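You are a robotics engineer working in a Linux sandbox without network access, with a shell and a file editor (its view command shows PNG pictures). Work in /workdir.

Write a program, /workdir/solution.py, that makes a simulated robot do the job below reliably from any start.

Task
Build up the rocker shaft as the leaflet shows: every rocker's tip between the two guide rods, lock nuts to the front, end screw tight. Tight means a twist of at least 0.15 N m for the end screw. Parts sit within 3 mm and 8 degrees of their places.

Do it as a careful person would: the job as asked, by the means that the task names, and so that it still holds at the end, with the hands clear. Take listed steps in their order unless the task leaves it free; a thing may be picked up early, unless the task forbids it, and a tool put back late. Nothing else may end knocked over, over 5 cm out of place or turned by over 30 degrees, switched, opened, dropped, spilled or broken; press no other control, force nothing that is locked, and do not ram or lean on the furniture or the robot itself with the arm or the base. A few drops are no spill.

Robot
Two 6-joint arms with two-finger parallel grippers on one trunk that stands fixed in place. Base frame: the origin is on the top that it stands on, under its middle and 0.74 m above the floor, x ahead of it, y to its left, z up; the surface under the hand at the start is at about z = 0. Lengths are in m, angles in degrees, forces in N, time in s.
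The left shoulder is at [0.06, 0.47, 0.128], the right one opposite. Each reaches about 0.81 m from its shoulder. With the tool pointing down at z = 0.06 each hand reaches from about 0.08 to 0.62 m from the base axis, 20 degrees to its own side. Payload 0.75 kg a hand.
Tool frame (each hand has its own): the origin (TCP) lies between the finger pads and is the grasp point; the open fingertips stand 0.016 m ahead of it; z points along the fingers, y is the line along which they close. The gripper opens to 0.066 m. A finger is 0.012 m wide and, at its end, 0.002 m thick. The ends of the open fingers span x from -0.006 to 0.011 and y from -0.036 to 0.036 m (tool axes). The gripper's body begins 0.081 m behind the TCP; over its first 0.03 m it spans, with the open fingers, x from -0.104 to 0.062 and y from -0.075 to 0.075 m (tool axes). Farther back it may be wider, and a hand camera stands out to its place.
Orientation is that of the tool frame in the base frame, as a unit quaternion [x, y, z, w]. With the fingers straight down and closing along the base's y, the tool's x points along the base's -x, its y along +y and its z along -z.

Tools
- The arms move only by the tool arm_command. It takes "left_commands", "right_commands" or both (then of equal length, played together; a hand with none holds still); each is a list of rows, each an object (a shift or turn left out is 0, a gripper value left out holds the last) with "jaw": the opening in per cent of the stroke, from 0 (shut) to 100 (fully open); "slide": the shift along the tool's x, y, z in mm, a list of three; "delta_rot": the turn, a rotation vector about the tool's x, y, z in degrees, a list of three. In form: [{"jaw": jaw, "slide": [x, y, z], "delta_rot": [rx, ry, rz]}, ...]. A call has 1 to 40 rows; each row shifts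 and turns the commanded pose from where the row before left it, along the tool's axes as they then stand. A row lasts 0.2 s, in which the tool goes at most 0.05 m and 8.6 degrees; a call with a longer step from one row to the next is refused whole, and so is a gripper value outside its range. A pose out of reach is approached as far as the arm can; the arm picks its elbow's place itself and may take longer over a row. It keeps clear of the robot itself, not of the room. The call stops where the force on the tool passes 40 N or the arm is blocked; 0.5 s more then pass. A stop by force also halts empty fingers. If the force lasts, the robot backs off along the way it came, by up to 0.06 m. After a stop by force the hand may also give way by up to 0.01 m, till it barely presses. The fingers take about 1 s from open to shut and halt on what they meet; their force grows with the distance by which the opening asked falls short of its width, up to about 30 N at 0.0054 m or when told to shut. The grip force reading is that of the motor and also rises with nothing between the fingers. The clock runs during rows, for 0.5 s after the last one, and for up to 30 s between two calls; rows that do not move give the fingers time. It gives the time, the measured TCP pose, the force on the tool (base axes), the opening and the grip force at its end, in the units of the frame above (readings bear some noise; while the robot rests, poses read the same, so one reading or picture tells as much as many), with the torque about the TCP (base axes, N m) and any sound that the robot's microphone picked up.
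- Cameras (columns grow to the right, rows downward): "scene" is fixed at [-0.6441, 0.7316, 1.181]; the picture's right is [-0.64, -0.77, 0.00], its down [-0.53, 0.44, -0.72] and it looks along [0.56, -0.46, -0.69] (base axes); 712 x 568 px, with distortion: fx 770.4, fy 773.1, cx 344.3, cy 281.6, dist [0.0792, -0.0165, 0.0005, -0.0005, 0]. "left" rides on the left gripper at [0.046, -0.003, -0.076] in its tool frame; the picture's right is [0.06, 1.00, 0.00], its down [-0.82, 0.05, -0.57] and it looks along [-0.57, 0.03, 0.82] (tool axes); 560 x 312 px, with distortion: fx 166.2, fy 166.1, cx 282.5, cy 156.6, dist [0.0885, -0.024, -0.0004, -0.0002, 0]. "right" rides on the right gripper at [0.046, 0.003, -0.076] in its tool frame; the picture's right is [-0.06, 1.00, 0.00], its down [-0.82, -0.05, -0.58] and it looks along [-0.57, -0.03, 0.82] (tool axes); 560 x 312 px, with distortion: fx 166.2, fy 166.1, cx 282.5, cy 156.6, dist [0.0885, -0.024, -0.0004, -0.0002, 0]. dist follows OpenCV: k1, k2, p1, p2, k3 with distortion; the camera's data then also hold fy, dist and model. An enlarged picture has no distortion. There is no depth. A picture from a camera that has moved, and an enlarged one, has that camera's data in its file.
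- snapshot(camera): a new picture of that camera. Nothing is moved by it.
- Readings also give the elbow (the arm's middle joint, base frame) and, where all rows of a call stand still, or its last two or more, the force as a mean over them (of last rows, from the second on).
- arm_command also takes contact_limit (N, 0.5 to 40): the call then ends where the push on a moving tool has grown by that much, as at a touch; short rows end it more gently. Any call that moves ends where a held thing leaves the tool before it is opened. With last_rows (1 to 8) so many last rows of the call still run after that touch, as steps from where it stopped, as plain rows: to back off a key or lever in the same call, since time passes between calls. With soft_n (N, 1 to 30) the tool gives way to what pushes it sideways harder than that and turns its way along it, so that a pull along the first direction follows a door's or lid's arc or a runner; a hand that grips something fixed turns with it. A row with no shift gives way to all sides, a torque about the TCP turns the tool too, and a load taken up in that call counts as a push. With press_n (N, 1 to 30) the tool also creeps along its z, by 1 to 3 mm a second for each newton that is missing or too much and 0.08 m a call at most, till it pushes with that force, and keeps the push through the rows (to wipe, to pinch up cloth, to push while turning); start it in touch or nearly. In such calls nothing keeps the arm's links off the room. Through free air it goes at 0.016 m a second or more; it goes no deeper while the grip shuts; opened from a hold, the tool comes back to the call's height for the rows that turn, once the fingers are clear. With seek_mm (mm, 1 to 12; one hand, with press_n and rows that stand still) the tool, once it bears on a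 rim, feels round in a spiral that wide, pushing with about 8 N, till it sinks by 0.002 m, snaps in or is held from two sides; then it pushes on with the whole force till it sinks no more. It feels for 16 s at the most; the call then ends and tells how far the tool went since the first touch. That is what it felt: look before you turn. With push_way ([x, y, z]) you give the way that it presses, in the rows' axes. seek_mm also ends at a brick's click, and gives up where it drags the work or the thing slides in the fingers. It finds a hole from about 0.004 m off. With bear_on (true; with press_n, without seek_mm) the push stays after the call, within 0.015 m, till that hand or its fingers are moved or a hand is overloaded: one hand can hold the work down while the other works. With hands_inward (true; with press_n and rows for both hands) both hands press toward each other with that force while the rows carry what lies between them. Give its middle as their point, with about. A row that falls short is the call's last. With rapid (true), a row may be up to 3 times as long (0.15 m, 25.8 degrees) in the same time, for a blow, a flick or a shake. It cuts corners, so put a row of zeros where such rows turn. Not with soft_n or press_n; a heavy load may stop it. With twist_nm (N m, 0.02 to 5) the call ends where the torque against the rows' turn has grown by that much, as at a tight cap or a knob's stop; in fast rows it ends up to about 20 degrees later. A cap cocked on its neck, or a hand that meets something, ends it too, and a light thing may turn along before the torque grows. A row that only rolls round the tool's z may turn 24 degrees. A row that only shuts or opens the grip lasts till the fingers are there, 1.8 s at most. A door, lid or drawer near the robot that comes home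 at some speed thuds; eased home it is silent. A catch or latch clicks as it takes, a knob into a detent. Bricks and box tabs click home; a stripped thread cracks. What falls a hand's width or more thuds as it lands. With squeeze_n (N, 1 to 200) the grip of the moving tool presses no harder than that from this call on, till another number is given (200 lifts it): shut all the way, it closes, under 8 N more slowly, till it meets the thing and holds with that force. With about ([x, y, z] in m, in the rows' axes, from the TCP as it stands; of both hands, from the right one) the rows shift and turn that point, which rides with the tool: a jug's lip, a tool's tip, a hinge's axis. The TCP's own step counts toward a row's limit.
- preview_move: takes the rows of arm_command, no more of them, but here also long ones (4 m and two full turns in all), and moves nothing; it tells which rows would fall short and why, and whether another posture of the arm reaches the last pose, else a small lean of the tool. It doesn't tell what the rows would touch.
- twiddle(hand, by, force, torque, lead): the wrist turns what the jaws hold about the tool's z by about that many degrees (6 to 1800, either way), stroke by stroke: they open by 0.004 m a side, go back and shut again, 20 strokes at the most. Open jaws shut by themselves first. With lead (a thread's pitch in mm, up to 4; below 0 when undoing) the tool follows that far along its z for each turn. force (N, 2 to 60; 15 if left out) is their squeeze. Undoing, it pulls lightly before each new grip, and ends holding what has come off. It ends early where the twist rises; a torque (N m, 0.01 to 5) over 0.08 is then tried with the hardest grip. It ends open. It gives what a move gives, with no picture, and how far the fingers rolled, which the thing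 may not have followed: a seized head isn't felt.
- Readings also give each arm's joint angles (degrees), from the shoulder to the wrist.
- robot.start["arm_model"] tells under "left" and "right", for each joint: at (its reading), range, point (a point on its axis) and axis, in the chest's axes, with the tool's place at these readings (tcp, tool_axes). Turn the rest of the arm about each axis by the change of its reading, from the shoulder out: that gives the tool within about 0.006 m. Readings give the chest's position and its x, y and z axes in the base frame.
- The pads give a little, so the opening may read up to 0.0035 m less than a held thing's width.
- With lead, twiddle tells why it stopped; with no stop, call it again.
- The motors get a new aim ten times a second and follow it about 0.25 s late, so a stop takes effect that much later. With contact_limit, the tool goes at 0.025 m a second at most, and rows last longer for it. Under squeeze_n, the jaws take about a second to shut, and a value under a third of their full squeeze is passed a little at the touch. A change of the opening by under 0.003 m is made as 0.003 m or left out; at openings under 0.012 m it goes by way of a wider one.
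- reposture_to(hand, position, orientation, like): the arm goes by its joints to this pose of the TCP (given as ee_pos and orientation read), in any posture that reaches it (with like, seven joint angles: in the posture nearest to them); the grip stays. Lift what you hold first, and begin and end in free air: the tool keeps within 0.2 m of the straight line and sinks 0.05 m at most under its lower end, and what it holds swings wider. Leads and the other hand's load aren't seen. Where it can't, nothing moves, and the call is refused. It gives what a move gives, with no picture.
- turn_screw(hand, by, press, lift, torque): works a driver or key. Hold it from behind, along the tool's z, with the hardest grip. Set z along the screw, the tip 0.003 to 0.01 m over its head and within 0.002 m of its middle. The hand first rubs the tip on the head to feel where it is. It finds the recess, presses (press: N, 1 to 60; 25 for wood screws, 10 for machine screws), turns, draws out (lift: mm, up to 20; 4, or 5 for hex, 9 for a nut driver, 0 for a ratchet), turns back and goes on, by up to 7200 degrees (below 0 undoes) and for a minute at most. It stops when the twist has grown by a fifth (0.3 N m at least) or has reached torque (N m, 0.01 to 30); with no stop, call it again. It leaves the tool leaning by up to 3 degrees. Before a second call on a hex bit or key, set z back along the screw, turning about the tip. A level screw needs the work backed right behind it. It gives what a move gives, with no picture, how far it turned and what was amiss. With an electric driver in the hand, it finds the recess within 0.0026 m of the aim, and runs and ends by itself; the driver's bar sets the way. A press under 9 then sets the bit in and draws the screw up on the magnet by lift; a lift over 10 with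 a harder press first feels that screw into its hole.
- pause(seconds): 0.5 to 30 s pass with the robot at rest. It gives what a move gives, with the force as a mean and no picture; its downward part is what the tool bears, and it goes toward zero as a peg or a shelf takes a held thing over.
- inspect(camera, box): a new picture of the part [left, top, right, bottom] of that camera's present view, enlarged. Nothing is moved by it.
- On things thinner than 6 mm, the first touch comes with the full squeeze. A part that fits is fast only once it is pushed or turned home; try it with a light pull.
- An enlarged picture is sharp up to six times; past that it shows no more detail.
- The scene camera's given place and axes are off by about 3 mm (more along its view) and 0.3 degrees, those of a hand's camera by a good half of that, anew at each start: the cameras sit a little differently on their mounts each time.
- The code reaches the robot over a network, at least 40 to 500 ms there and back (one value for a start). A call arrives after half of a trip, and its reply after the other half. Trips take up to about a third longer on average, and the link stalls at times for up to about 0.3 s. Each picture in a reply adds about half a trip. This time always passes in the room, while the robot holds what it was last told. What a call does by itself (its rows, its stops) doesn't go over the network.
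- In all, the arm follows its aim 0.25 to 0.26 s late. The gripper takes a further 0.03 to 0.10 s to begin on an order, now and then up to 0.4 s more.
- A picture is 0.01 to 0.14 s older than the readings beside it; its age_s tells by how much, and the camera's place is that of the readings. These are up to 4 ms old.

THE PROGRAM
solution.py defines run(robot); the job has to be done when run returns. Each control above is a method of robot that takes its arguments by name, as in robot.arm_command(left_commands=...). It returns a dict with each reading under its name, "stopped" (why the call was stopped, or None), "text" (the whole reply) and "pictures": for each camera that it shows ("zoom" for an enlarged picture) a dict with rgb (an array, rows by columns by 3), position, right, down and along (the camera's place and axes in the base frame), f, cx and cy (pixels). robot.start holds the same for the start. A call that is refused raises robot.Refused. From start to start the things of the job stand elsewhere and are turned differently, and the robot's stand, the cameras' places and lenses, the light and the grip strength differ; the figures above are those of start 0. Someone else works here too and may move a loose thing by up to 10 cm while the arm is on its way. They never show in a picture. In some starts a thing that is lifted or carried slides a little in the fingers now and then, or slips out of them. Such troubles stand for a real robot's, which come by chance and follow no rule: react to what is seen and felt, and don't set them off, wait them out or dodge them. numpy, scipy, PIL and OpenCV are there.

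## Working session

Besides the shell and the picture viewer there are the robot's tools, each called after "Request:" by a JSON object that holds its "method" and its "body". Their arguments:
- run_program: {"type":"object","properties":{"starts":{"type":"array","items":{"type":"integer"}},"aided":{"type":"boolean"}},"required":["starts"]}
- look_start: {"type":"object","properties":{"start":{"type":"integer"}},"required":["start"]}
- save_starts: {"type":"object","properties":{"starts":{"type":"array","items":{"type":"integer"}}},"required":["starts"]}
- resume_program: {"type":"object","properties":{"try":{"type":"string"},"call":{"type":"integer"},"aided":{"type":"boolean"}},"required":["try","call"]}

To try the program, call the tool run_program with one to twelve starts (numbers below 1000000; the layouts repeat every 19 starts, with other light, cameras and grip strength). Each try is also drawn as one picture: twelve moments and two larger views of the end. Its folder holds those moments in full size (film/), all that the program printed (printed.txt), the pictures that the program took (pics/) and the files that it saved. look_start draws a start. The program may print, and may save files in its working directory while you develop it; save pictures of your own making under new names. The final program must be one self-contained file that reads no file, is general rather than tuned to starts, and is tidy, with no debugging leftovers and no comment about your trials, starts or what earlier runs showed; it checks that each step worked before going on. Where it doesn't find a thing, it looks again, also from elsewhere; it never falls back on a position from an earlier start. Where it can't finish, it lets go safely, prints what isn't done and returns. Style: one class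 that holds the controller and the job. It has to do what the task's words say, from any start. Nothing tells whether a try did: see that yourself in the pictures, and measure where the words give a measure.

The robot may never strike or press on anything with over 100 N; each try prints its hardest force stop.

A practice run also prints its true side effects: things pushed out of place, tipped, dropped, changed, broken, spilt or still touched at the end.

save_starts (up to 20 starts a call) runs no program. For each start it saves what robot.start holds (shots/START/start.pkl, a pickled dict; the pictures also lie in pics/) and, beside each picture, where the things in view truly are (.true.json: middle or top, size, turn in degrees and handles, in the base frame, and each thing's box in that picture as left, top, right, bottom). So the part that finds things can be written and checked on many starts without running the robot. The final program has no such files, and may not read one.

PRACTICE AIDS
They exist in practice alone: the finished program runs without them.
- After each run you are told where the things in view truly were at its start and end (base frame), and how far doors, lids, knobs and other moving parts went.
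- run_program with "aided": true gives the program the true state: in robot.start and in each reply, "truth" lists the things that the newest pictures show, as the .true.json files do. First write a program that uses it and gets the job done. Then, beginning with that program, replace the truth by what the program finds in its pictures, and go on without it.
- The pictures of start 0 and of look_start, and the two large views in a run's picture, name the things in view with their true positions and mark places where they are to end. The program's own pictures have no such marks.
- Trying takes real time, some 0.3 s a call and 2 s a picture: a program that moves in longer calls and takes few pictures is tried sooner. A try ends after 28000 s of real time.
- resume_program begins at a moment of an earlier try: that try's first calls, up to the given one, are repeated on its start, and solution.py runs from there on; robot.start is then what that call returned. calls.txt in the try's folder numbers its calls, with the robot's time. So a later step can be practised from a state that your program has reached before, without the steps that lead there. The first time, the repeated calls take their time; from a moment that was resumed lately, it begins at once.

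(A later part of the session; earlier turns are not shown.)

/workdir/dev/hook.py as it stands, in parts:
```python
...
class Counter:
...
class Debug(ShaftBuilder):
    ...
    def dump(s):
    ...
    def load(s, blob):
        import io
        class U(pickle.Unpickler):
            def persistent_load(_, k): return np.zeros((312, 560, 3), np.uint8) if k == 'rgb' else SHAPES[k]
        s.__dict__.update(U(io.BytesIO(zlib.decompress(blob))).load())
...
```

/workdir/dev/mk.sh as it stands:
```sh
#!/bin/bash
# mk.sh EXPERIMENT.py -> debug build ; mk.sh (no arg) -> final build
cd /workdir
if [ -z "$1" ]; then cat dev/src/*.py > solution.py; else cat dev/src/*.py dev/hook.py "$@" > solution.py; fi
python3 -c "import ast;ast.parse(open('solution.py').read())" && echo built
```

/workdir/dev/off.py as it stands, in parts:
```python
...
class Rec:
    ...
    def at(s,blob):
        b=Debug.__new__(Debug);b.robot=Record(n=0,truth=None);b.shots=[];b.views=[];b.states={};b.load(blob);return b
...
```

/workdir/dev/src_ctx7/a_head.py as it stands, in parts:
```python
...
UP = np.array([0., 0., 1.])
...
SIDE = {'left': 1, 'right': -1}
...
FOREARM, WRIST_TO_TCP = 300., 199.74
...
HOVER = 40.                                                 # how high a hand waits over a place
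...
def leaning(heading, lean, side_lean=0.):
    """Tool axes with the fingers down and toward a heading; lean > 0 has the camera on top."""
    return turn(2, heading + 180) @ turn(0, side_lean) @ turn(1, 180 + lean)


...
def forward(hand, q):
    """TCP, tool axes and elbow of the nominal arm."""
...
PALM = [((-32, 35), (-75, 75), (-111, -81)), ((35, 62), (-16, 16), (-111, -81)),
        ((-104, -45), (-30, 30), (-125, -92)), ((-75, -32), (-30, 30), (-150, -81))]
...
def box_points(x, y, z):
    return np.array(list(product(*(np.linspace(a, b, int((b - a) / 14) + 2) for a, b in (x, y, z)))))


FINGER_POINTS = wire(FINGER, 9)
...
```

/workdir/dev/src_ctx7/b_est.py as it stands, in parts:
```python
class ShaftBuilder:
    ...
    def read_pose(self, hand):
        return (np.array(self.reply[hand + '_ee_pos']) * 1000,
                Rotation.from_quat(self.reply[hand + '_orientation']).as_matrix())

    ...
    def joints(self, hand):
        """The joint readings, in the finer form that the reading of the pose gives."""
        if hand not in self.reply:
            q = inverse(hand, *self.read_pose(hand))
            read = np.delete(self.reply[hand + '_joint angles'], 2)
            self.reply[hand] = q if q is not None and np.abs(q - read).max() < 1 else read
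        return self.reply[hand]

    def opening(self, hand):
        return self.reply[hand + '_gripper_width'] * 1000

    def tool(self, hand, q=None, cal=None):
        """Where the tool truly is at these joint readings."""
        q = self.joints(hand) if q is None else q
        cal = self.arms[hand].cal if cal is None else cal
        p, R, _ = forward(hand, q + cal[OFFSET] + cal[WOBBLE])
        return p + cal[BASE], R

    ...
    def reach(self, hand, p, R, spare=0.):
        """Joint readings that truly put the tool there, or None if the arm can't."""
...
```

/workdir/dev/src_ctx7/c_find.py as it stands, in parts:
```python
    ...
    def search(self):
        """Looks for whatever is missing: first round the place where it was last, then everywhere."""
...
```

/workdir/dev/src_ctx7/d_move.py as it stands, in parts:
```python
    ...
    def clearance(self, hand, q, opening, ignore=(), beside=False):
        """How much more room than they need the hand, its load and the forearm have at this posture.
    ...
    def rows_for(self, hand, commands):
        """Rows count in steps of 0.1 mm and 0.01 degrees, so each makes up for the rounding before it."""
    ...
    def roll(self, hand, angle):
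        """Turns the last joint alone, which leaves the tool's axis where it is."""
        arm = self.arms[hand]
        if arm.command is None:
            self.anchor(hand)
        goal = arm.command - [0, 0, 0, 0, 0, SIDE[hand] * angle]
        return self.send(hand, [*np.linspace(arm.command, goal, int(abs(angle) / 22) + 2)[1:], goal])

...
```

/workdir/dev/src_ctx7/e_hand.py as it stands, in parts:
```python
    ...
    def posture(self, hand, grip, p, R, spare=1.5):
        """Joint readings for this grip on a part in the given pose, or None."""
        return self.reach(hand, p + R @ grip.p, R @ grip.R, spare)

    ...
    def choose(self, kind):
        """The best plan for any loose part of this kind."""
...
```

```bash
cd /workdir; cat > dev/e16.py <<'E'


def main(b):
    b.robot.loud = False
    rng = np.random.default_rng(int(abs(b.read_pose('left')[0][0]) * 1000) % 100000 + int(abs(b.read_pose('right')[0][1]) * 10))
    out = []; t0 = time.time()
    while len(out) < 420:
        hand = 'left' if rng.random() < 0.6 else 'right'
        r, az = rng.uniform(90, 330), rng.uniform(-40, 100)
        p = np.array([60 + r * np.cos(np.radians(az)), SIDE[hand] * (470 - r * np.sin(np.radians(az))), 15.])
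        R = leaning(-SIDE[hand] * az + rng.uniform(-110, 110) + 180 * (rng.random() < 0.3), rng.choice([30, 36, 24, 18, 41, 0, 10, -15, -30, -40, -50]), rng.choice([0, 0, 0, 0, 0, 45, -45]))
        qs = [b.reach(hand, p + z * UP, R) for z in range(100, -1, -10)]
        if any(q is None for q in qs) or np.abs(np.diff(qs, axis=0)).max() > 15: continue
        q0 = b.joints(hand); mid = qs[0].copy(); mid[1:3] = 0, 100
        path = [*np.linspace(q0, mid, 13)[1:], *np.linspace(mid, qs[0], 9)[1:], *qs[1:]]
        b.arms[hand].aimed = b.read_pose(hand)
        try:
            r = b.robot.preview_move(**{hand + '_commands': b.rows_for(hand, path)})
        except b.robot.Refused as e:
            print('refused', e); continue
        out.append((hand, np.array(path), r['text']))
        if len(out) < 6: print(r['text'])
    pickle.dump(out, open('probe.pkl', 'wb')); print(time.time() - t0)
E
dev/mk.sh dev/e16.py
```

```text
built
```

Request:
{"method": "run_program", "body": {"starts": [0,7]}}

```text
start 0: the program ran to its end; ended at 38 s after 420 calls; force stops 0; side effects: none; picture: runs/034_start0/film.png
truly, at the start (base frame, m): thrust collar middle [0.092, -0.115, 0.005], turned -106.0 degrees; exhaust rocker middle [0.027, 0.161, 0.008], turned -78.0 degrees; shaft pedestal middle [-0.002, -0.153, 0.01], turned -91.0 degrees; intake rocker middle [0.095, 0.197, 0.008], turned -89.0 degrees; spacer sleeve middle [0.152, -0.199, 0.01], turned -124.0 degrees; intake rocker middle [0.164, 0.143, 0.008], turned -89.0 degrees; shaft pedestal middle [0.06, -0.195, 0.01], turned -99.0 degrees; exhaust rocker middle [0.149, 0.26, 0.008], turned -91.0 degrees; spacer sleeve middle [0.098, -0.273, 0.01], turned -121.0 degrees; exhaust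 rocker middle [0.205, 0.29, 0.008], turned -98.0 degrees; shaft pedestal middle [0.255, -0.082, 0.01], turned -72.0 degrees; intake rocker middle [0.28, 0.03, 0.008], turned -67.0 degrees; thrust collar middle [0.177, -0.123, 0.005], turned -93.0 degrees; shaft end cap middle [0.275, -0.158, 0.006], turned -105.0 degrees; end screw middle [0.261, -0.342, 0.031], turned -78.0 degrees; hex key middle [0.329, -0.328, 0.048], turned -78.0 degrees
truly, at the end (base frame, m): thrust collar middle [0.092, -0.115, 0.005], turned -106.0 degrees; exhaust rocker middle [0.027, 0.161, 0.008], turned -78.0 degrees; shaft pedestal middle [-0.002, -0.153, 0.01], turned -91.0 degrees; intake rocker middle [0.095, 0.197, 0.008], turned -89.0 degrees; spacer sleeve middle [0.152, -0.199, 0.01], turned -124.0 degrees; intake rocker middle [0.164, 0.143, 0.008], turned -89.0 degrees; shaft pedestal middle [0.06, -0.195, 0.01], turned -99.0 degrees; exhaust rocker middle [0.149, 0.26, 0.008], turned -91.0 degrees; spacer sleeve middle [0.098, -0.273, 0.01], turned -121.0 degrees; exhaust rocker middle [0.205, 0.29, 0.008], turned -98.0 degrees; shaft pedestal middle [0.255, -0.082, 0.01], turned -72.0 degrees; intake rocker middle [0.28, 0.03, 0.008], turned -67.0 degrees; thrust collar middle [0.177, -0.123, 0.005], turned -93.0 degrees; shaft end cap middle [0.275, -0.158, 0.006], turned -105.0 degrees; end screw middle [0.261, -0.342, 0.031], turned -78.0 degrees; hex key middle [0.329, -0.328, 0.048], turned -78.0 degrees
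right hand would fall short: row 24, 25, 26, 27, 28, 29, 30 (row 24: the arm would meet the robot's body; short by 0.006 m and 0.0 degrees; no clear posture reaches the last pose from here; it does with the tool turned by [16.0, 25.0, 0.0] degrees about the base axes)
every row is in reach
left hand would fall short: row 20, 21, 22, 23, 24, 25, 26, 27, 28, 29, 30 (row 20: the arm would meet the robot's body; short by 0.006 m and 0.0 degrees; no clear posture reaches the last pose from here)
every row is in reach
every row is in reach
159.89673233032227

start 7: the program ran to its end; ended at 157 s after 420 calls; force stops 0; side effects: none; picture: runs/034_start7/film.png
truly, at the start (base frame, m): thrust collar middle [0.097, -0.033, 0.005], turned -120.0 degrees; exhaust rocker middle [0.124, 0.127, 0.008], turned -63.0 degrees; shaft pedestal middle [0.143, -0.201, 0.01], turned -114.0 degrees; intake rocker middle [0.2, 0.155, 0.008], turned -93.0 degrees; spacer sleeve middle [0.088, -0.121, 0.01], turned -106.0 degrees; intake rocker middle [0.267, 0.147, 0.008], turned -75.0 degrees; shaft pedestal middle [0.264, -0.183, 0.01], turned -77.0 degrees; exhaust rocker middle [0.211, 0.269, 0.008], turned -80.0 degrees; spacer sleeve middle [0.167, -0.272, 0.01], turned -98.0 degrees; exhaust rocker middle [0.334, 0.253, 0.008], turned -87.0 degrees; shaft pedestal middle [0.431, -0.16, 0.01], turned -104.0 degrees; intake rocker middle [0.342, 0.09, 0.008], turned -79.0 degrees; thrust collar middle [0.368, -0.086, 0.005], turned -73.0 degrees; shaft end cap middle [0.415, -0.227, 0.006], turned -56.0 degrees; end screw middle [0.257, -0.327, 0.031], turned -95.0 degrees; hex key middle [0.327, -0.332, 0.048], turned -95.0 degrees
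truly, at the end (base frame, m): thrust collar middle [0.097, -0.033, 0.005], turned -120.0 degrees; exhaust rocker middle [0.124, 0.127, 0.008], turned -63.0 degrees; shaft pedestal middle [0.143, -0.201, 0.01], turned -114.0 degrees; intake rocker middle [0.2, 0.155, 0.008], turned -93.0 degrees; spacer sleeve middle [0.088, -0.121, 0.01], turned -106.0 degrees; intake rocker middle [0.267, 0.147, 0.008], turned -75.0 degrees; shaft pedestal middle [0.264, -0.183, 0.01], turned -77.0 degrees; exhaust rocker middle [0.211, 0.269, 0.008], turned -80.0 degrees; spacer sleeve middle [0.167, -0.272, 0.01], turned -98.0 degrees; exhaust rocker middle [0.334, 0.253, 0.008], turned -87.0 degrees; shaft pedestal middle [0.431, -0.16, 0.01], turned -104.0 degrees; intake rocker middle [0.342, 0.09, 0.008], turned -79.0 degrees; thrust collar middle [0.368, -0.086, 0.005], turned -73.0 degrees; shaft end cap middle [0.415, -0.227, 0.006], turned -56.0 degrees; end screw middle [0.257, -0.327, 0.031], turned -95.0 degrees; hex key middle [0.327, -0.332, 0.048], turned -95.0 degrees
every row is in reach
every row is in reach
left hand would fall short: row 25, 26, 27, 28, 29, 30 (row 25: the arm would meet the robot's body; short by 0.011 m and 0.0 degrees; no clear posture reaches the last pose from here; it does with the tool turned by [-14.0, 6.0, 0.0] degrees about the base axes)
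every row is in reach
every row is in reach
239.20019388198853
```

```bash
cd /workdir/dev; cat > g1.py <<'E'
from off import *
import re,collections
D=[]
why=collections.Counter()
for f in glob.glob('/workdir/runs/034*/probe.pkl'):
    for hand,path,text in pickle.load(open(f,'rb')):
        bad=set()
        m=re.search(r'fall short: row ([\d, ]+) \(row (\d+): ([^;]*);',text)
        if m: bad={int(x)-1 for x in m.group(1).split(',')};why[m.group(3)]+=1
        first=min(bad) if bad else 99
        for k in range(12,len(path)):
            if k<=first: D.append((hand,path[k],k==first,k))
print(why,len(D),collections.Counter(k for h,q,b,k in D if b))
X=[];Y=[];Q=[]
for hand,q,bad,k in D:
    p,R,e=forward(hand,q);M=np.diag([1,SIDE[hand],1]);X.append((M@p,M@R@M,M@e));Y.append(bad);Q.append(q)
P=np.array([x[0] for x in X]);RR=np.array([x[1] for x in X]);E=np.array([x[2] for x in X]);Y=np.array(Y);Q=np.array(Q)
np.savez('/tmp/g.npz',P=P,R=RR,E=E,Y=Y,Q=Q)
W=P-RR[:,:,2]*WRIST_TO_TCP
for i in np.where(Y)[0][:60]: print(D[i][0][0],D[i][3],Q[i].round(),'tcp',(P[i]-[60,470,0]).round(),'wrist',(W[i]-[60,470,0]).round(),'x',RR[i][:,0])
E
python3 g1.py
```

```text
Counter({"the arm would meet the robot's body": 265}) 13397 Counter({21: 80, 19: 41, 24: 33, 23: 23, 20: 20, 27: 20, 25: 12, 26: 12, 28: 9, 29: 8, 22: 5, 18: 2})
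r 23 [-16. -33. 150.   0.  63. 106.] tcp [148.  42.  75.] wrist [148.  42. 275.] x [ 0.53 -0.85  0.  ]
l 19 [ 39. -52. 151. -10.  84. -74.] tcp [ 89. -29. 115.] wrist [ 75. -61. 312.] x [0.4  0.9  0.17]
r 24 [ 39.  -2. 143. -23.  84. -86.] tcp [132.  -7.  65.] wrist [ 184. -150.  194.] x [0.79 0.55 0.29]
r 19 [ -41.  -47.  158.   38.   85. -117.] tcp [127. -51. 115.] wrist [ 77.  67. 268.] x [-0.3   0.71 -0.64]
l 29 [-31. -22. 157.   0.  44. 170.] tcp [132.  79.  15.] wrist [132.  79. 215.] x [ 0.94  0.35 -0.  ]
r 25 [  17.  -35.  162.  -22.   26. -144.] tcp [212. -32.  55.] wrist [112. -35. 228.] x [0.87 0.02 0.5 ]
r 21 [  37.  -52.  155.  -10.   75. -102.] tcp [100. -34.  95.] wrist [ 73. -55. 292.] x [0.77 0.61 0.17]
r 23 [ -6. -46. 158.  19.  62. 104.] tcp [133. -43.  75.] wrist [104.  11. 265.] x [ 0.46 -0.83  0.31]
l 20 [ 47. -18. 155. -43.  87.  24.] tcp [145.  43. 105.] wrist [ 115. -123.  212.] x [-0.77  0.43  0.46]
l 23 [ 52. -28. 148. -15.  66. 122.] tcp [130. -88.  75.] wrist [ 107. -134.  268.] x [-0.43 -0.86 -0.26]
l 20 [  -8.   -7.  141.   15.   97. -103.] tcp [ 97. -40. 105.] wrist [237.  32. 227.] x [-0.16  0.92 -0.35]
l 26 [ 33. -22. 160. -54.  43. -68.] tcp [215.  -7.  45.] wrist [121. -78. 207.] x [0.64 0.49 0.59]
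r 21 [-10. -48. 153.   0.  75. -77.] tcp [104.  18.  95.] wrist [104.  18. 295.] x [-0.38  0.92  0.  ]
l 29 [ 35.   3. 147.  33.  64.  25.] tcp [  56. -160.   15.] wrist [ 184. -130.  166.] x [-0.73 -0.17  0.66]
r 21 [ 60. -38. 151. -12.  81. -38.] tcp [ 83. -61.  95.] wrist [  71. -121.  285.] x [0.18 0.93 0.31]
r 19 [-53. -51. 158.  33.  89.  62.] tcp [113. -29. 115.] wrist [ 55.  73. 277.] x [ 0.4  -0.7   0.59]
l 21 [ 73. -34. 149.  -2.  83.  -5.] tcp [ 33. -87.  95.] wrist [  46. -148.  285.] x [-0.19  0.93  0.31]
l 21 [  13.  -55.  159.  -24.   69. -103.] tcp [122.  50.  95.] wrist [ 77. -18. 277.] x [0.5  0.76 0.41]
l 21 [ 19. -31. 147.  16.  74.  55.] tcp [111. -95.  95.] wrist [157. -54. 285.] x [-0.71 -0.63  0.31]
r 21 [ -0. -39. 150.   0.  70.  52.] tcp [138.   1.  95.] wrist [138.   1. 295.] x [-0.61 -0.79 -0.  ]
r 26 [  46.   -3.  152.   46.   69. -151.] tcp [  -9. -182.   45.] wrist [ 138. -141.  173.] x [ 0.62  0.17 -0.77]
r 19 [-38. -32. 157.  31.  96. -34.] tcp [ 82. -64. 115.] wrist [108.  86. 244.] x [-0.95 -0.08  0.29]
l 23 [ 54. -36. 158. -32.  68. -65.] tcp [143. -29.  75.] wrist [  74. -102.  248.] x [0.6  0.63 0.5 ]
l 21 [ 14. -36. 154. -28.  78. 124.] tcp [115.  65.  95.] wrist [133. -33. 268.] x [ 0.16 -0.85 -0.5 ]
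l 23 [  0. -32. 161.  57.  38.  85.] tcp [ 207. -104.   75.] wrist [127.  -1. 226.] x [ 0.46 -0.6   0.66]
l 21 [ 67. -17. 151. -31.  88. 151.] tcp [123. -27.  95.] wrist [  74. -172.  223.] x [-0.21 -0.61 -0.77]
l 21 [-35. -42. 151.   0.  71.  69.] tcp [104.  74.  95.] wrist [104.  74. 295.] x [ 0.25 -0.97  0.  ]
l 27 [  -4.   -9.  148.   27.   62. -143.] tcp [156. -70.  35.] wrist [207.  16. 208.] x [ 0.44  0.74 -0.5 ]
l 27 [ -31.  -17.  150.    6.   61. -164.] tcp [130.  59.  35.] wrist [163.  99. 228.] x [ 0.62  0.74 -0.26]
r 22 [ -47.  -23.  159.   42.   79. -142.] tcp [143. -39.  85.] wrist [101. 108. 213.] x [-0.18  0.62 -0.77]
l 23 [  -8.  -25.  147.    4.   73. -166.] tcp [133.   5.  75.] wrist [181.  26. 268.] x [ 0.89  0.39 -0.26]
r 25 [  8. -35. 162.  23.  27. 141.] tcp [202. -66.  55.] wrist [115. -17. 228.] x [ 0.76 -0.42  0.5 ]
l 21 [ 58. -16. 142.   5.  90.   7.] tcp [ 40. -95.  95.] wrist [ 117. -184.  257.] x [-0.53  0.61  0.59]
r 21 [  45.  -32.  147.    4.   80. -167.] tcp [ 70. -89.  95.] wrist [ 115. -116.  288.] x [ 0.83 -0.5  -0.26]
l 21 [ 25. -38. 155. -27.  79. 124.] tcp [117.  46.  95.] wrist [118. -54. 268.] x [ 0.01 -0.87 -0.5 ]
r 24 [-27.   2. 137.   6.  88. -67.] tcp [116.  35.  65.] wrist [236. 123. 199.] x [-0.72  0.65  0.22]
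r 24 [ 13.  -0. 139. -14.  86.  68.] tcp [130.  17.  65.] wrist [251. -59. 204.] x [-0.63 -0.77  0.12]
r 25 [ 35. -23. 164.  61.  53. 142.] tcp [  40. -197.   55.] wrist [105. -72. 196.] x [ 0.89 -0.46 -0.  ]
l 27 [-39. -18. 150.  12.  52.  61.] tcp [156.  86.  35.] wrist [146. 119. 232.] x [ 0.3  -0.94  0.17]
l 21 [ 39. -41. 152.  16.  78.  56.] tcp [  42. -103.   95.] wrist [ 99. -80. 285.] x [-0.88 -0.36  0.31]
l 19 [-23.  -5. 138.  15. 101. -46.] tcp [110.  -9. 115.] wrist [235.  97. 229.] x [-0.78  0.47  0.42]
l 24 [ 68.  -0. 144. -17.  87. 104.] tcp [ 87. -61.  65.] wrist [  88. -219.  187.] x [-0.89 -0.28 -0.35]
l 21 [-26. -33. 148.  -4.  82. -13.] tcp [81. 56. 95.] wrist [142.  68. 285.] x [-0.93 -0.18  0.31]
l 21 [ 21. -40. 150.   0.  70. 118.] tcp [125. -48.  95.] wrist [125. -48. 295.] x [ 0.12 -0.99 -0.  ]
r 23 [-27. -17. 158.  52.  71. -25.] tcp [163. -86.  75.] wrist [141.  71. 197.] x [-0.85 -0.39  0.35]
l 25 [-58.  -4. 148.  50.  66. 110.] tcp [208.  68.  55.] wrist [116. 184. 189.] x [0.87 0.44 0.22]
r 23 [ 15. -50. 161.  21.  54. 124.] tcp [124. -93.  75.] wrist [ 84. -22. 257.] x [ 0.45 -0.8   0.41]
r 24 [ -5.   1. 137.  -1.  88. -91.] tcp [124.  16.  65.] wrist [265.  25. 206.] x [-0.07  1.   -0.  ]
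r 24 [ 58. -17. 162.  91.  41. 110.] tcp [  12. -264.   65.] wrist [  74. -119.  187.] x [ 0.71 -0.61  0.35]
r 21 [ 27. -18. 141.  -8.  86. 166.] tcp [121. -30.  95.] wrist [193. -99. 268.] x [ 0.63 -0.6  -0.5 ]
l 19 [  7. -42. 163.  45.  90. -13.] tcp [  13. -144.  115.] wrist [101. -12. 237.] x [-0.9   0.27  0.35]
l 21 [ 23. -33. 148. -11.  80. -33.] tcp [113.  -8.  95.] wrist [144. -61. 285.] x [-0.48  0.82  0.31]
r 26 [ 49. -26. 153.  13.  52.  89.] tcp [  83. -149.   45.] wrist [ 107. -123.  242.] x [-0.67 -0.72  0.17]
l 26 [ 22. -24. 152.   0.  53. -69.] tcp [157. -64.  45.] wrist [157. -64. 245.] x [ 0.02  1.   -0.  ]
r 27 [  -1.   14.  145.   36.   80. -114.] tcp [ 104. -114.   35.] wrist [238.   4. 126.] x [-0.32  0.78 -0.54]
r 29 [ 24. -15. 154.  20.  26. 134.] tcp [ 198. -120.   15.] wrist [161. -71. 205.] x [ 0.57 -0.76  0.31]
l 19 [ 55. -53. 151.   0.  82.  98.] tcp [ 54. -77. 115.] wrist [ 54. -77. 315.] x [-0.74 -0.67  0.  ]
r 21 [  18.  -18.  141.    8.   86. -167.] tcp [107. -62.  95.] wrist [207. -67. 268.] x [ 0.86 -0.04 -0.5 ]
l 21 [ 70. -23. 145. -23.  79. 138.] tcp [116. -93.  95.] wrist [  65. -179.  268.] x [-0.44 -0.75 -0.5 ]
r 24 [-20. -45. 162.  19.  45. 134.] tcp [172.  12.  65.] wrist [ 93.  33. 247.] x [ 0.88 -0.24  0.41]
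```

```bash
cd /workdir/dev; cat > g2.py <<'E'
import numpy as np
from scipy.optimize import minimize
np.set_printoptions(suppress=True,precision=1,linewidth=200)
d=np.load('/tmp/g.npz');P,R,Y=d['P']-[60,470,0],d['R'],d['Y']
keep=np.linalg.norm(P[:,:2],axis=1)<330;P,R,Y=P[keep],R[keep],Y[keep]
def f(th,n):
    ox,oy,z1=th[:3];out=[]
    for x,y,z,r in th[3:].reshape(n,4):
        for s in (1,-1):
            c=P+R@[x,s*y,z];c=c-[ox,oy,0];c[:,2]=np.maximum(c[:,2]-z1,0);out.append(np.linalg.norm(c,axis=1)-r)
    return np.array(out)
def loss(th,n):
    m=f(th,n).min(0);return np.sum(np.logaddexp(0,np.where(Y,m,-m)/3)*np.where(Y,3,1))
rng=np.random.default_rng(0)
for n,init in ((2,[0,0,0,130,-70,0,-110,140]),(3,[0,0,0,130,-70,0,-110,140,0,60,-100,130]),(4,[0,0,0,130,-70,0,-110,140,0,60,-100,130,40,0,-90,130])):
    r=minimize(loss,np.r_[0,0,50,init],args=(n,),method='BFGS',options=dict(maxiter=150));m=f(r.x,n).min(0)
    print(n,round(r.fun),r.x[:3],r.x[3:].reshape(n,4).tolist().__repr__()[:0],r.x[3:],'bad m pct',np.percentile(m[Y],[5,50,90,99,100]),'good m',np.percentile(m[~Y],[0,.1,1]))
E
timeout 500 python3 g2.py
```

```text
2 1119 [-3.2  9.9 16.9]  [   2.8   30.   -32.3  159.9  -56.5    1.1 -135.2  182.9] bad m pct [-21.2  -6.6   6.4  18.4  30. ] good m [-18.2 -13.1  -4.3]
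3 941 [-4.1  8.  15.1]  [   1.1   32.1   -3.6  140.6  -95.2    9.1 -124.7  149.6   -0.    34.   -68.1  171.4] bad m pct [-21.7  -5.9   5.4  11.8  19.2] good m [-20.6 -13.6  -3.4]
4 937 [-4.2  7.8 15.2]  [   1.4   32.1   -4.7  141.5  -95.8    9.2 -124.7  149.2   -0.9   36.   -66.2  169.    29.7   32.7  -78.2  148.2] bad m pct [-21.7  -6.    5.3  12.   19.3] good m [-20.3 -13.7  -3.1]
```

```bash
cd /workdir/dev; cat > g3.py <<'E'
import numpy as np
from scipy.optimize import minimize
np.set_printoptions(suppress=True,precision=1,linewidth=200)
d=np.load('/tmp/g.npz');P,R,Y,Q=d['P']-[60,470,0],d['R'],d['Y'],d['Q']
keep=np.linalg.norm(P[:,:2],axis=1)<330;P,R,Y,Q=P[keep],R[keep],Y[keep],Q[keep]
def f(th,n,rot):
    hx,hy,z1=th[:3];out=[]
    for x,y,z,r in th[3:].reshape(n,4):
        for s in (1,-1):
            c=P+R@[x,s*y,z]
            if rot: a=np.radians(Q[:,0]);c=np.c_[c[:,0]*np.cos(a)-c[:,1]*np.sin(a),c[:,0]*np.sin(a)+c[:,1]*np.cos(a),c[:,2]]
            e=np.c_[np.abs(c[:,0])-hx,np.abs(c[:,1])-hy,c[:,2]-z1];out.append(np.linalg.norm(np.maximum(e,0),axis=1)+np.minimum(e.max(1),0)-r)
    return np.array(out)
def loss(th,n,rot):
    m=f(th,n,rot).min(0);return np.sum(np.logaddexp(0,np.where(Y,m,-m)/3)*np.where(Y,3,1))
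for rot in (0,1):
  for n,init in ((3,[0,30,0,60,-95,9,-124,70,0,34,-70,90]),):
   for z1 in (30,100):
    r=minimize(loss,np.r_[70,70,z1,init],args=(n,rot),method='BFGS',options=dict(maxiter=150));m=f(r.x,n,rot).min(0)
    print(rot,n,round(r.fun),r.x[:3],r.x[3:],'bad m pct',np.percentile(m[Y],[5,50,90,99,100]),'good m',np.percentile(m[~Y],[0,.1,1]))
E
timeout 500 python3 g3.py
```

```text
0 3 935 [45.6 35.  54.7] [   0.7   34.2  -14.4   81.1 -104.4   -0.  -124.1   81.7   -1.3   32.8  -73.8  106.1] bad m pct [-20.6  -5.7   4.8  14.   16.9] good m [-19.1 -11.7  -2.9]
0 3 943 [50.2 38.7 57.6] [   0.9   34.8  -13.1   74.9 -112.9  -12.1 -122.3   62.8   -2.2   30.8  -74.4  102. ] bad m pct [-20.2  -5.8   5.6  14.2  15.8] good m [-19.1 -11.   -3. ]
1 3 984 [31.7 11.7 42.6] [  -0.2   30.3  -14.9  103.6  -90.9   -0.  -125.5  112.1   -0.1   32.7  -69.9  126.6] bad m pct [-21.7  -5.9   5.   17.2  17.7] good m [-19.3 -13.3  -3.6]
1 3 1001 [53.8 26.1 57.8] [   1.2   30.9  -13.8   76.  -118.2   13.7 -124.9   59.2   -2.5   28.   -70.1  101.8] bad m pct [-19.   -5.6   6.3  19.6  24.8] good m [-19.  -11.4  -2.7]
```

```bash
cd /workdir/dev; cat > g4.py <<'E'
from off import *
from scipy.optimize import minimize
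np.set_printoptions(precision=1)
d=np.load('/tmp/g.npz');P,R,Y,Q=d['P']-[60,470,0],d['R'],d['Y'],d['Q']
near=Y|np.roll(Y,-1)|np.roll(Y,-2)|(np.arange(len(Y))%3==0)|(P[:,2]<20)
keep=(np.linalg.norm(P[:,:2],axis=1)<320)&near&(P[:,2]<130);P,R,Y,Q=P[keep],R[keep],Y[keep],Q[keep];print(len(Y))
def f(th,n,kind):
    out=[]
    for x,y,z,r in th[3:].reshape(n,4):
        for s in (1,-1):
            c=P+R@[x,s*y,z]
            if kind=='box': e=np.c_[np.abs(c[:,0])-th[0],np.abs(c[:,1])-th[1],c[:,2]-th[2]]
            elif kind=='cyl': e=np.c_[np.hypot(c[:,0]-th[1]+100,c[:,1])-th[0],c[:,2]-th[2]]
            else: a=np.radians(Q[:,0]);e=np.c_[np.abs(c[:,0]*np.cos(a)-c[:,1]*np.sin(a))-th[0],np.abs(c[:,0]*np.sin(a)+c[:,1]*np.cos(a))-th[1],c[:,2]-th[2]]
            out.append(np.linalg.norm(np.maximum(e,0),axis=1)+np.minimum(e.max(1),0)-r)
    return np.array(out)
def loss(th,n,kind):
    m=f(th,n,kind).min(0);return np.sum(np.logaddexp(0,np.where(Y,m,-m)/2)*np.where(Y,1,1))
init=[0,33,10,10, -95,10,-115,20, 0,65,-85,20, 0,45,-40,15, 55,0,-90,15]
for kind in ('box','cyl','rot'):
    r=minimize(loss,np.r_[110,100,75,init],args=(5,kind),method='BFGS',options=dict(maxiter=120));m=f(r.x,5,kind).min(0)
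    print(kind,round(r.fun),r.x[:3],r.x[3:],'bad m pct',np.percentile(m[Y],[5,50,90,99,100]),'good m',np.percentile(m[~Y],[0,.1,1]),np.bincount(f(r.x,5,kind)[:,Y].argmin(0)//2),flush=True)
E
timeout 560 python3 g4.py
```

```text
3442
box 563 [62.8 49.6 64.3] [   0.9   37.6  -11.3   56.2 -117.3   18.7 -117.2   38.6    2.5   55.1  -88.6   65.    -5.7   33.1  -60.6   75.5   50.2  -39.7  -73.8   38.9] bad m pct [-14.7  -2.9   7.2  18.4  23.2] good m [-17.4 -10.5  -3.9] [163  23  13  58   6]
cyl 434 [ 92.6 105.7  78.4] [   1.6   35.1    5.3   21.2 -101.7    6.4 -119.5   30.   -10.    38.8 -108.9   45.1   -2.9   36.7  -55.1   46.   134.2  -41.1  -53.7  -30.5] bad m pct [-11.7  -3.3   9.3  16.5  25.6] good m [-9.2 -5.9 -1.2] [156  23   6  75   3]
rot 575 [69.7 34.8 68. ] [   2.1   33.4  -11.9   53.3 -110.5    8.9 -128.1   47.5   -4.3   39.1 -116.7   63.2   -4.4   38.4  -60.2   69.6   25.7   10.7  -78.6   63.8] bad m pct [-14.3  -2.4   8.3  24.1  28.5] good m [-14.2 -10.5  -4.1] [151  24   2  76  10]
```

```bash
cd /workdir/dev; cat > g5.py <<'E'
from off import *
from scipy.optimize import minimize
np.set_printoptions(precision=1)
d=np.load('/tmp/g.npz');P,R,Y,Q=d['P']-[60,470,0],d['R'],d['Y'],d['Q']
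near=Y|np.roll(Y,-1)|np.roll(Y,-2)|(P[:,2]<20)
keep=(np.linalg.norm(P[:,:2],axis=1)<330)&near&(P[:,2]<130);P,R,Y,Q=P[keep],R[keep],Y[keep],Q[keep];print(len(Y))
fin=FINGER_POINTS+[0,33,0];groups=[np.r_[fin,fin*[1,-1,1]]]+[box_points(*b) for b in PALM]
C=[P[:,None]+g@R.transpose(0,2,1) for g in groups]
RZ=[(np.hypot(c[...,0],c[...,1]),c[...,2]) for c in C]
def f(th):
    out=[]
    for (r,z),m in zip(RZ,th[2:]):
        a,b=r-th[0],z-th[1];out.append((np.hypot(np.maximum(a,0),np.maximum(b,0))+np.minimum(np.maximum(a,b),0)).min(1)-m)
    return np.array(out)
def loss(th):
    m=f(th).min(0);return np.sum(np.logaddexp(0,np.where(Y,m,-m)/2))
r=minimize(loss,np.r_[100,75,10,10,10,10,10],method='Nelder-Mead',options=dict(maxfev=900));m=f(r.x).min(0)
print(round(r.fun),r.x,'bad m pct',np.percentile(m[Y],[5,50,90,99,100]),'good m',np.percentile(m[~Y],[0,.1,1]),np.bincount(f(r.x)[:,Y].argmin(0)),flush=True)
for i in np.where(Y&(m>8))[0]: print(Q[i].round(),P[i],m[i].round(),f(r.x)[:,i],R[i][:,0].round(2))
E
timeout 560 python3 g5.py
```

```text
1297
499 [126.6  99.4 -13.4 -23.  -15.4 -19.7 -18. ] bad m pct [-9.3 -3.8 11.3 17.6 19.8] good m [-12.3 -11.   -5.8] [227   9   2  24   1]
[ 39. -52. 151. -10.  84. -74.] [ 88.9 -29.1 115. ] 12.0 [ 12.3 112.8 116.9 107.9 100.4] [0.4 0.9 0.2]
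[ -41.  -47.  158.   38.   85. -117.] [126.7 -51.5 115. ] 11.0 [ 11.3  78.1  53.3 134.8 116.2] [-0.3  0.7 -0.6]
[-31. -22. 157.   0.  44. 170.] [132.2  78.9  15. ] 12.0 [11.8 19.6 75.6 27.4 14.6] [ 0.9  0.3 -0. ]
[-53. -51. 158.  33.  89.  62.] [113.2 -28.8 115. ] 14.0 [ 14.1  85.3 117.2  48.7  55.1] [ 0.4 -0.7  0.6]
[ 55. -53. 151.   0.  82.  98.] [ 53.9 -77.5 115. ] 12.0 [ 12.5 119.6 112.1 127.4 114.6] [-0.7 -0.7  0. ]
[-20. -45. 162.  19.  45. 134.] [171.8  12.3  65. ] 13.0 [13.2 49.6 82.6 27.1 27.1] [ 0.9 -0.2  0.4]
[  2. -46. 149.   8.  83.  52.] [ 96.1 -31.  115. ] 12.0 [ 12.3 112.8 116.9 113.8 101.3] [-0.6 -0.8  0.2]
[ -19.  -37.  159.   -9.   41. -154.] [162.6  79.3  55. ] 20.0 [19.8 45.7 89.1 30.7 27.5] [0.7 0.6 0.3]
[ 11. -36. 159.  52.  75. 128.] [  72.3 -168.3  115. ] 19.0 [18.6 28.7 99.  43.7 43.2] [ 0.8 -0.5  0.3]
[ 39. -32. 159.   3.  43. 165.] [ 123.9 -109.2   35. ] 13.0 [13.2 32.8 76.1 27.9 20.4] [ 0.6 -0.8  0.2]
[  55.  -51.  152.   14.   84. -109.] [  7.4 -97.  115. ] 11.0 [ 11.  107.8  93.2 135.9 120.2] [ 0.9  0.3 -0.3]
[ 10. -54. 151.   0.  83.  99.] [ 89.6 -15.7 115. ] 12.0 [ 12.5 119.6 112.1 127.4 114.6] [-0. -1. -0.]
[ 10. -55. 155. -24.  85. -78.] [ 82.8  66.6 115. ] 13.0 [ 12.9  99.6 119.3  77.1  77.1] [0.  0.9 0.4]
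[ 59. -40. 149.  15.  90.  38.] [ -8.  -90.3 115. ] 13.0 [ 12.9  99.6 119.3  87.7  77.8] [-0.9  0.3  0.4]
[ 72. -29. 155. -28.  97. 151.] [ 96.6   1.6 115. ] 12.0 [ 12.4  63.8  35.6 129.  110.2] [-0.2 -0.6 -0.8]
[   6.  -21.  150.   24.   97. -156.] [ 43.4 -84.7 115. ] 12.0 [ 12.4  63.8  36.1 129.  110.2] [ 0.6  0.3 -0.8]
[ 29. -55. 157.  28.  90.  66.] [  -4.  -104.7  115. ] 13.0 [ 13.4  92.7 118.7  63.   66.3] [-0.7 -0.6  0.5]
[  20.  -33.  152.   25.   93. -145.] [ 21.5 -97.6 115. ] 11.0 [ 11.3  78.1  53.3 134.8 116.2] [ 0.7  0.3 -0.6]
[ 42. -45. 158. -37.  87. -58.] [119.   54.4 115. ] 15.0 [ 14.8  78.7 115.1  36.6  45.6] [0.2 0.7 0.7]
[-49.  -1. 148.  59.  59. 112.] [242.3  56.   45. ] 15.0 [ 92.4  87.3 146.7  14.5  39.3] [0.8 0.5 0.2]
[ 45. -43. 162. -48.  83. 122.] [143.7  63.5 115. ] 19.0 [ 19.2  63.8  35.6 129.  110.2] [-0.3 -0.6 -0.8]
[ 26. -43. 157. -36.  88. -54.] [ 98.3  82.1 115. ] 15.0 [ 14.8  78.7 115.1  36.6  45.6] [-0.   0.8  0.7]
[ -4. -36. 154.  29.  92.  41.] [ 55.1 -93.7 115. ] 15.0 [ 14.8  78.7 115.1  36.6  45.6] [-0.5 -0.6  0.7]
[  30.  -45.  160.   -4.   47. -167.] [146.7 -72.7  65. ] 17.0 [16.9 55.7 84.8 40.7 37.5] [ 0.9 -0.3  0.3]
[-33. -38. 148.  16.  88.  39.] [ 99.1  -0.1 115. ] 13.0 [ 12.9  99.6 119.3  90.9  79.4] [-0.2 -0.9  0.4]
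[ -0. -38. 157.  46.  77. 142.] [  99.7 -140.4  115. ] 15.0 [15.3 38.  93.4 65.4 59.6] [ 0.9 -0.3  0.1]
[ 15. -43. 152. -23.  90. 133.] [ 78.   59.8 115. ] 11.0 [ 10.8  91.2  70.2 137.5 119.8] [ 0.3 -0.8 -0.5]
[ 42. -43. 153. -25.  88. -53.] [108.1  16.8 115. ] 13.0 [ 13.4  92.7 118.7  63.   66.3] [0.1 0.8 0.5]
[ 66. -32. 151. -23.  94. 148.] [ 93.4 -17.2 115. ] 11.0 [ 11.3  78.1  53.3 134.8 116.2] [-0.2 -0.7 -0.6]
[ 34. -48. 153.  20.  89.  56.] [ 14.4 -94.  115. ] 13.0 [ 12.9  99.6 119.3  77.1  77.1] [-0.8 -0.4  0.4]
[  28.  -24.  152.   26.   96. -153.] [ -1.1 -96.8 115. ] 12.0 [ 12.4  63.8  35.6 129.  110.2] [ 0.6  0.1 -0.8]
[ -58.    7.  146.   38.   70. -158.] [168.6  51.2  25. ] 9.0 [ 8.5 13.  69.7 51.4 43.3] [-0.2  0.6 -0.8]
[ 47.  -1. 149. -35.  59. -32.] [175.4 -44.3  15. ] 9.0 [10.4  8.9 54.5 67.2 57.7] [0.2 0.8 0.6]
```

```bash
cd /workdir/dev; cat > g6.py <<'E'
from off import *
from scipy.optimize import minimize
np.set_printoptions(precision=1)
d=np.load('/tmp/g.npz');P,R,Y,Q=d['P']-[60,470,0],d['R'],d['Y'],d['Q']
near=Y|np.roll(Y,-1)|np.roll(Y,-2)|(P[:,2]<20)
rr=np.linalg.norm(P[:,:2],axis=1)
keep=(rr<330)&(rr>130)&near&(P[:,2]<110);P,R,Y,Q=P[keep],R[keep],Y[keep],Q[keep];print(len(Y),Y.sum())
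def dist(c,th):
    a,b=np.hypot(c[...,0]-th[2],c[...,1])-th[0],c[...,2]-th[1];return np.hypot(np.maximum(a,0),np.maximum(b,0))+np.minimum(np.maximum(a,b),0)
def f(th):
    out=[]
    for x,y,z,x2,y2,z2,r in th[3:].reshape(-1,7):
        pts=np.linspace([x,y,z],[x2,y2,z2],7);pts=np.r_[pts,pts*[1,-1,1]]
        out.append(dist(P[:,None]+pts@R.transpose(0,2,1),th).min(1)-r)
    return np.array(out)
def loss(th):
    m=f(th).min(0);return np.sum(np.logaddexp(0,np.where(Y,m,-m)/1.5))
for init in ([95,78,0, 0,35,10,0,45,-70,25, -100,10,-120,-20,30,-120,30, 0,60,-95,50,0,-95,25],):
  r=minimize(loss,np.array(init,float),method='BFGS',options=dict(maxiter=200));m=f(r.x).min(0)
  print(round(r.fun),r.x[:3],'\n',r.x[3:].reshape(-1,7),'bad m pct',np.percentile(m[Y],[5,50,90,99,100]),'good m',np.percentile(m[~Y],[0,.1,1]),np.bincount(f(r.x)[:,Y].argmin(0)),flush=True)
  for i in np.where(Y&(m>5))[0]: print(Q[i].round(),P[i],m[i].round(),f(r.x)[:,i],R[i][2].round(2))
E
timeout 560 python3 g6.py
```

```text
967 143
200 [102.9  85.    7.2] 
 [[   3.5   39.2   13.1  -37.8   41.8  -54.     4.5]
 [ -96.5    4.9 -118.4  -21.6  -17.  -152.7   22.9]
 [  -6.6   32.5 -106.5   -1.1   36.2  -61.6   36. ]] bad m pct [-9.3 -3.2  3.3  9.8 13.4] good m [-6.8 -6.8 -3.8] [70 23 50]
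[-58.  -4. 148.  50.  66. 110.] [208.3  68.5  55. ] 5.0 [58.8  5.1 62.5] [ 0.2  0.7 -0.7]
[-20. -45. 162.  19.  45. 134.] [171.8  12.3  65. ] 6.0 [ 5.9 26.1  9.6] [ 0.4 -0.  -0.9]
[ -19.  -37.  159.   -9.   41. -154.] [162.6  79.3  55. ] 13.0 [13.4 29.9 19.3] [ 0.3 -0.  -0.9]
[ 39. -32. 159.   3.  43. 165.] [ 123.9 -109.2   35. ] 5.0 [ 5.3 27.   9. ] [ 0.2 -0.  -1. ]
[-16. -31. 162.   8.  35. -24.] [169.7  30.8  25. ] 7.0 [53.7 78.8  6.9] [-0.3  0.  -1. ]
[-51.   3. 134.  11.  87. -79.] [121.4  90.2  65. ] 5.0 [  5.  147.3  40.8] [-0.  -0.7 -0.7]
[  30.  -45.  160.   -4.   47. -167.] [146.7 -72.7  65. ] 12.0 [11.9 39.9 15. ] [ 0.3 -0.  -0.9]
[-26. -34. 164.   1.  35.  -4.] [148.6  71.   25. ] 6.0 [53.7 77.2  6.5] [-0.3  0.  -1. ]
[  63.  -24.  153.   32.   64. -124.] [ -22.  -168.1   65. ] 6.0 [ 28.4 106.4   5.6] [-0.5 -0.  -0.9]
```

```bash
cd /workdir/dev; grep -v "^$" ../runs/033_start7/printed.txt | tail -42 | head -26 | cut -c1-190; python3 - <<'E'
from off import *
r=Rec('033_start7');n=370;b=r.at(r.states[n]) if n in r.states else None
print(sorted(r.states)[-5:])
b=r.at(r.states[sorted(r.states)[-2]])
for h in SIDE: print(h,b.joints(h),b.tool(h)[0],b.opening(h),b.clearance(h,b.joints(h),b.opening(h),beside=True),b.clearance(h,b.joints(h),b.opening(h)))
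E
```

```text
[338 t=638 v111]  jaws 0 F=[0.0, -2.1, 4.3] T=[0.12, 0.08, 0.03] w=30.7 g=26.1
[339 t=641 v111]  slide [214.99 279.86  62.34] err [ 0.67  0.26  0.41 -0.06 -0.1   0.32] F=[1.0, 0.5, -6.1] T=[-0.01, 0.08, -0.14] w=30.7 g=25.9
[340 t=641 v112]  track exhaust ok p [215.92 271.56  40.13] axis [0.02 0.58] yaw -80.5 agree 0.97 inhand [-1.42 -0.03 23.32] jig [254.26   1.86]
[342 t=647 v113]  track exhaust ok p [254.24   1.43 278.13] axis [-0.28 -0.03] yaw -90.3 agree 0.98 inhand [-1.49 -0.03 23.38] jig [254.26   1.86]
[343 t=649 v113]  slide [254.19   9.85 285.64] err [-0.79 -0.63 -0.33 -0.18  0.24  0.25] F=[6.3, -13.6, 5.3] T=[0.14, 0.08, 0.11] w=30.7 g=26.1
[344 t=649 v114]  track exhaust ok p [255.41   2.83 263.61] axis [-0.27 -0.17] yaw -90.2 agree 0.92 inhand [-1.48 -0.02 23.45] jig [254.26   1.86]
[347 t=654 v114]  settle [-1.14 -0.97  0.02 -0.17  0.26  0.22] -> [-1.17 -0.16  0.08  0.32 -0.18 -0.28] 3 moves
[348 t=654 v115]  track exhaust ok p [255.19   1.76 263.49] axis [0.04 0.27] yaw -89.7 agree 0.86 inhand [-1.5  -0.05 23.45] jig [254.26   1.86]
[350 t=657 v115]  settle [-0.93  0.1   0.14  0.27 -0.06 -0.27] -> [ 0.22  0.6  -0.49  0.08  0.15 -0.06] 2 moves
[351 t=657 v116]  track exhaust ok p [253.95   1.12 264.19] axis [0.08 0.18] yaw -89.9 agree 0.83 inhand [-1.48  0.01 23.46] jig [254.26   1.86]
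[352 t=660 v116]  nudge z 251.6 err [ 0.36  0.16 -4.02  0.7   0.19 -0.24] F=[6.0, -11.3, 6.9] T=[0.07, 0.03, 0.12] w=30.7 g=26.7
[353 t=662 v116]  nudge z 251.6 err [-0.03  0.04  1.43  0.04 -0.13 -0.19] F=[-1.0, 0.7, 0.4] T=[-0.08, 0.02, 0.14] w=30.7 g=25.8
[354 t=663 v116]  jaws 0 F=[2.3, -3.6, 4.1] T=[0.1, 0.18, 0.07] w=30.9 g=5.8
[355 t=665 v116]  nudge z 240.3 err [ 0.01 -0.01  0.53 -0.35 -0.19 -0.11] F=[6.7, -12.7, 4.4] T=[0.13, 0.07, 0.12] w=30.9 g=6.1
[356 t=667 v116]  nudge z 230.8 err [ 0.26  0.   -0.08 -0.27 -0.13 -0.22] F=[5.0, -13.8, 4.2] T=[0.12, 0.02, 0.1] w=30.9 g=5.8
[357 t=668 v116]  nudge z 224.0 err [-0.1  -0.04 -0.49  0.23  0.19 -0.3 ] F=[6.6, -13.6, 3.9] T=[0.09, 0.09, 0.08] w=30.9 g=6.1
[357 t=668 v116] LIFT namespace(hand='right', side=np.float64(-1.0), under=-31, opening=4, skew=0, leans=(44, 50), bottom=172.0)
[358 t=673 v116]  jaws 4 F=[1.4, -0.7, 1.9] T=[0.04, 0.11, 0.07] w=4.0 g=0.1
[361 t=680 v117]  slide [254.3  -60.79 201.65] err [-0.4  -0.22  0.36  0.1  -0.16  0.21] F=[-4.2, -9.0, -3.3] T=[0.0, 0.09, 0.12] w=4.0 g=0.1
[363 t=682 v118]  slide [254.29 -46.79 201.65] err [-0.08  0.72 -0.29 -0.03 -0.15  0.2 ] F=[-5.6, -9.0, -3.2] T=[-0.01, 0.06, 0.19] w=4.0 g=0.0
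[364 t=683 v118]  jaws 39.900000000000006 F=[1.7, -4.9, -0.3] T=[-0.07, -0.07, 0.15] w=39.9 g=0.0
[365 t=686 v118]  slide [252.7   11.64 302.6 ] err [ 1.38  1.4  -0.9   0.42 -0.07  0.45] F=[-5.3, 11.3, -8.0] T=[-0.1, -0.03, -0.12] w=39.9 g=0.2
[367 t=690 v118]  slide [254.31 -81.71 175.41] err [-0.79 -0.56 -1.07  0.01  0.12  0.24] F=[4.6, 9.3, 0.8] T=[-0.02, -0.03, -0.1] w=4.0 g=0.1
[367 t=690 v118] MARK check_seat 
[368 t=690 v119]  track exhaust ok p [254.21   1.85 152.57] axis [-0.02 -0.01] yaw -86.6 agree 0.66   jig [254.27   1.91]
[368 t=690 v119] MARK mount sleeve
[329, 367, 368, 370, 372]
left [ 13.91 -34.15 101.57  19.23 105.43 109.58] [219.61 359.12 339.44] 39.9 50.0 50.0
right [ 49.59  -3.65 118.05  54.29  40.42 102.55] [255.07 -82.57 176.12] 46.199999999999996 27.13376007496534 27.13376007496534
```

```bash
cd /workdir/dev; python3 - <<'E'
from off import *
r=Rec('033_start7');b=r.at(r.states[370]);b.robot=Record(n=0)
p=b.choose('sleeve');g=b.posture(p.hand,p.grip,p.part.p+HOVER*UP,p.part.R);print(p.hand,g,b.clearance('right',g,46,beside=True))
st=b.joints('right');print(st,b.tool('right')[0],b.clearance('right',st,46,beside=True),b.clearance('right',st,46))
for q in np.linspace(st,g,12): print(q,b.tool('right',q)[0],round(b.clearance('right',q,46,beside=True),1))
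print([(x.kind,x.p.round()) for x in b.bodies if not x.mounted])
E
```

```text
right [70.5  20.54 99.71 21.51 85.76 36.6 ] 0.9357194944759115
[ 49.59  -3.65 118.05  54.29  40.42 102.55] [255.07 -82.57 176.12] 27.05507291820906 27.05507291820906
[ 49.59  -3.65 118.05  54.29  40.42 102.55] [255.07 -82.57 176.12] 27.1
[ 51.49  -1.45 116.39  51.31  44.54  96.56] [235.72 -76.31 163.68] 10.4
[ 53.39   0.75 114.72  48.33  48.66  90.56] [216.79 -72.64 151.21] 10.3
[ 55.29   2.95 113.05  45.35  52.78  84.56] [198.57 -71.4  138.89] 14.4
[ 57.19   5.15 111.38  42.37  56.91  78.57] [181.32 -72.41 126.88] 0.5
[ 59.1    7.35 109.71  39.39  61.03  72.57] [165.27 -75.44 115.34] 4.0
[ 61.     9.55 108.05  36.41  65.15  66.58] [150.59 -80.23 104.44] 4.9
[ 62.9   11.75 106.38  33.43  69.27  60.58] [137.44 -86.48  94.3 ] 2.7
[ 64.8   13.95 104.71  30.45  73.39  54.58] [125.89 -93.89  85.04] 19.3
[ 66.7   16.15 103.04  27.47  77.51  48.59] [ 115.98 -102.13   76.78] 10.5
[ 68.6   18.35 101.38  24.49  81.64  42.59] [ 107.7 -110.9   69.6] -0.9
[70.5  20.54 99.71 21.51 85.76 36.6 ] [ 101.   -119.87   63.56] 0.9
[('trunk', array([0., 0., 0.])), ('leaflet', array([554., 380.,   0.])), ('intake', array([272., 149.,  -0.])), ('exhaust', array([127., 129.,  -0.])), ('collar', array([102., -36.,  -0.])), ('sleeve', array([  93., -124.,   -0.])), ('pedestal', array([ 261., -188.,   -0.])), ('block', array([ 333., -334.,   -0.])), ('screw', array([ 263., -329.,   36.])), ('key', array([ 333., -334.,    6.])), ('cap', array([ 419., -231.,    0.]))]
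```

```bash
cd /workdir/dev; python3 - <<'E'
from off import *
r=Rec('033_start7');b=r.at(r.states[370]);b.robot=Record(n=0)
p=b.choose('sleeve');g=b.posture(p.hand,p.grip,p.part.p+HOVER*UP,p.part.R)
st=b.joints('right')
allb=list(b.bodies)
for q in np.linspace(st,g,12)[[4,7,10,11]]:
    out=[]
    for x in allb:
        b.bodies=[x];c=b.clearance('right',q,46)
        if c<12: out.append((x.kind,round(c,1),x.p.round()))
    b.bodies=[];print(out,round(b.clearance('right',q,46,beside=True),1))
E
```

```text
[('jig', np.float64(0.5), array([254.,   2.,   0.]))] 50.0
[('jig', np.float64(2.7), array([254.,   2.,   0.])), ('exhaust', np.float64(11.3), array([254.,   2., 154.]))] 50.0
[('jig', np.float64(-0.9), array([254.,   2.,   0.])), ('intake', np.float64(0.6), array([254.,   2., 118.])), ('intake', np.float64(10.5), array([254.,   2.,  82.]))] 50.0
[('jig', np.float64(0.9), array([254.,   2.,   0.])), ('intake', np.float64(11.5), array([254.,   2., 118.]))] 46.0
```

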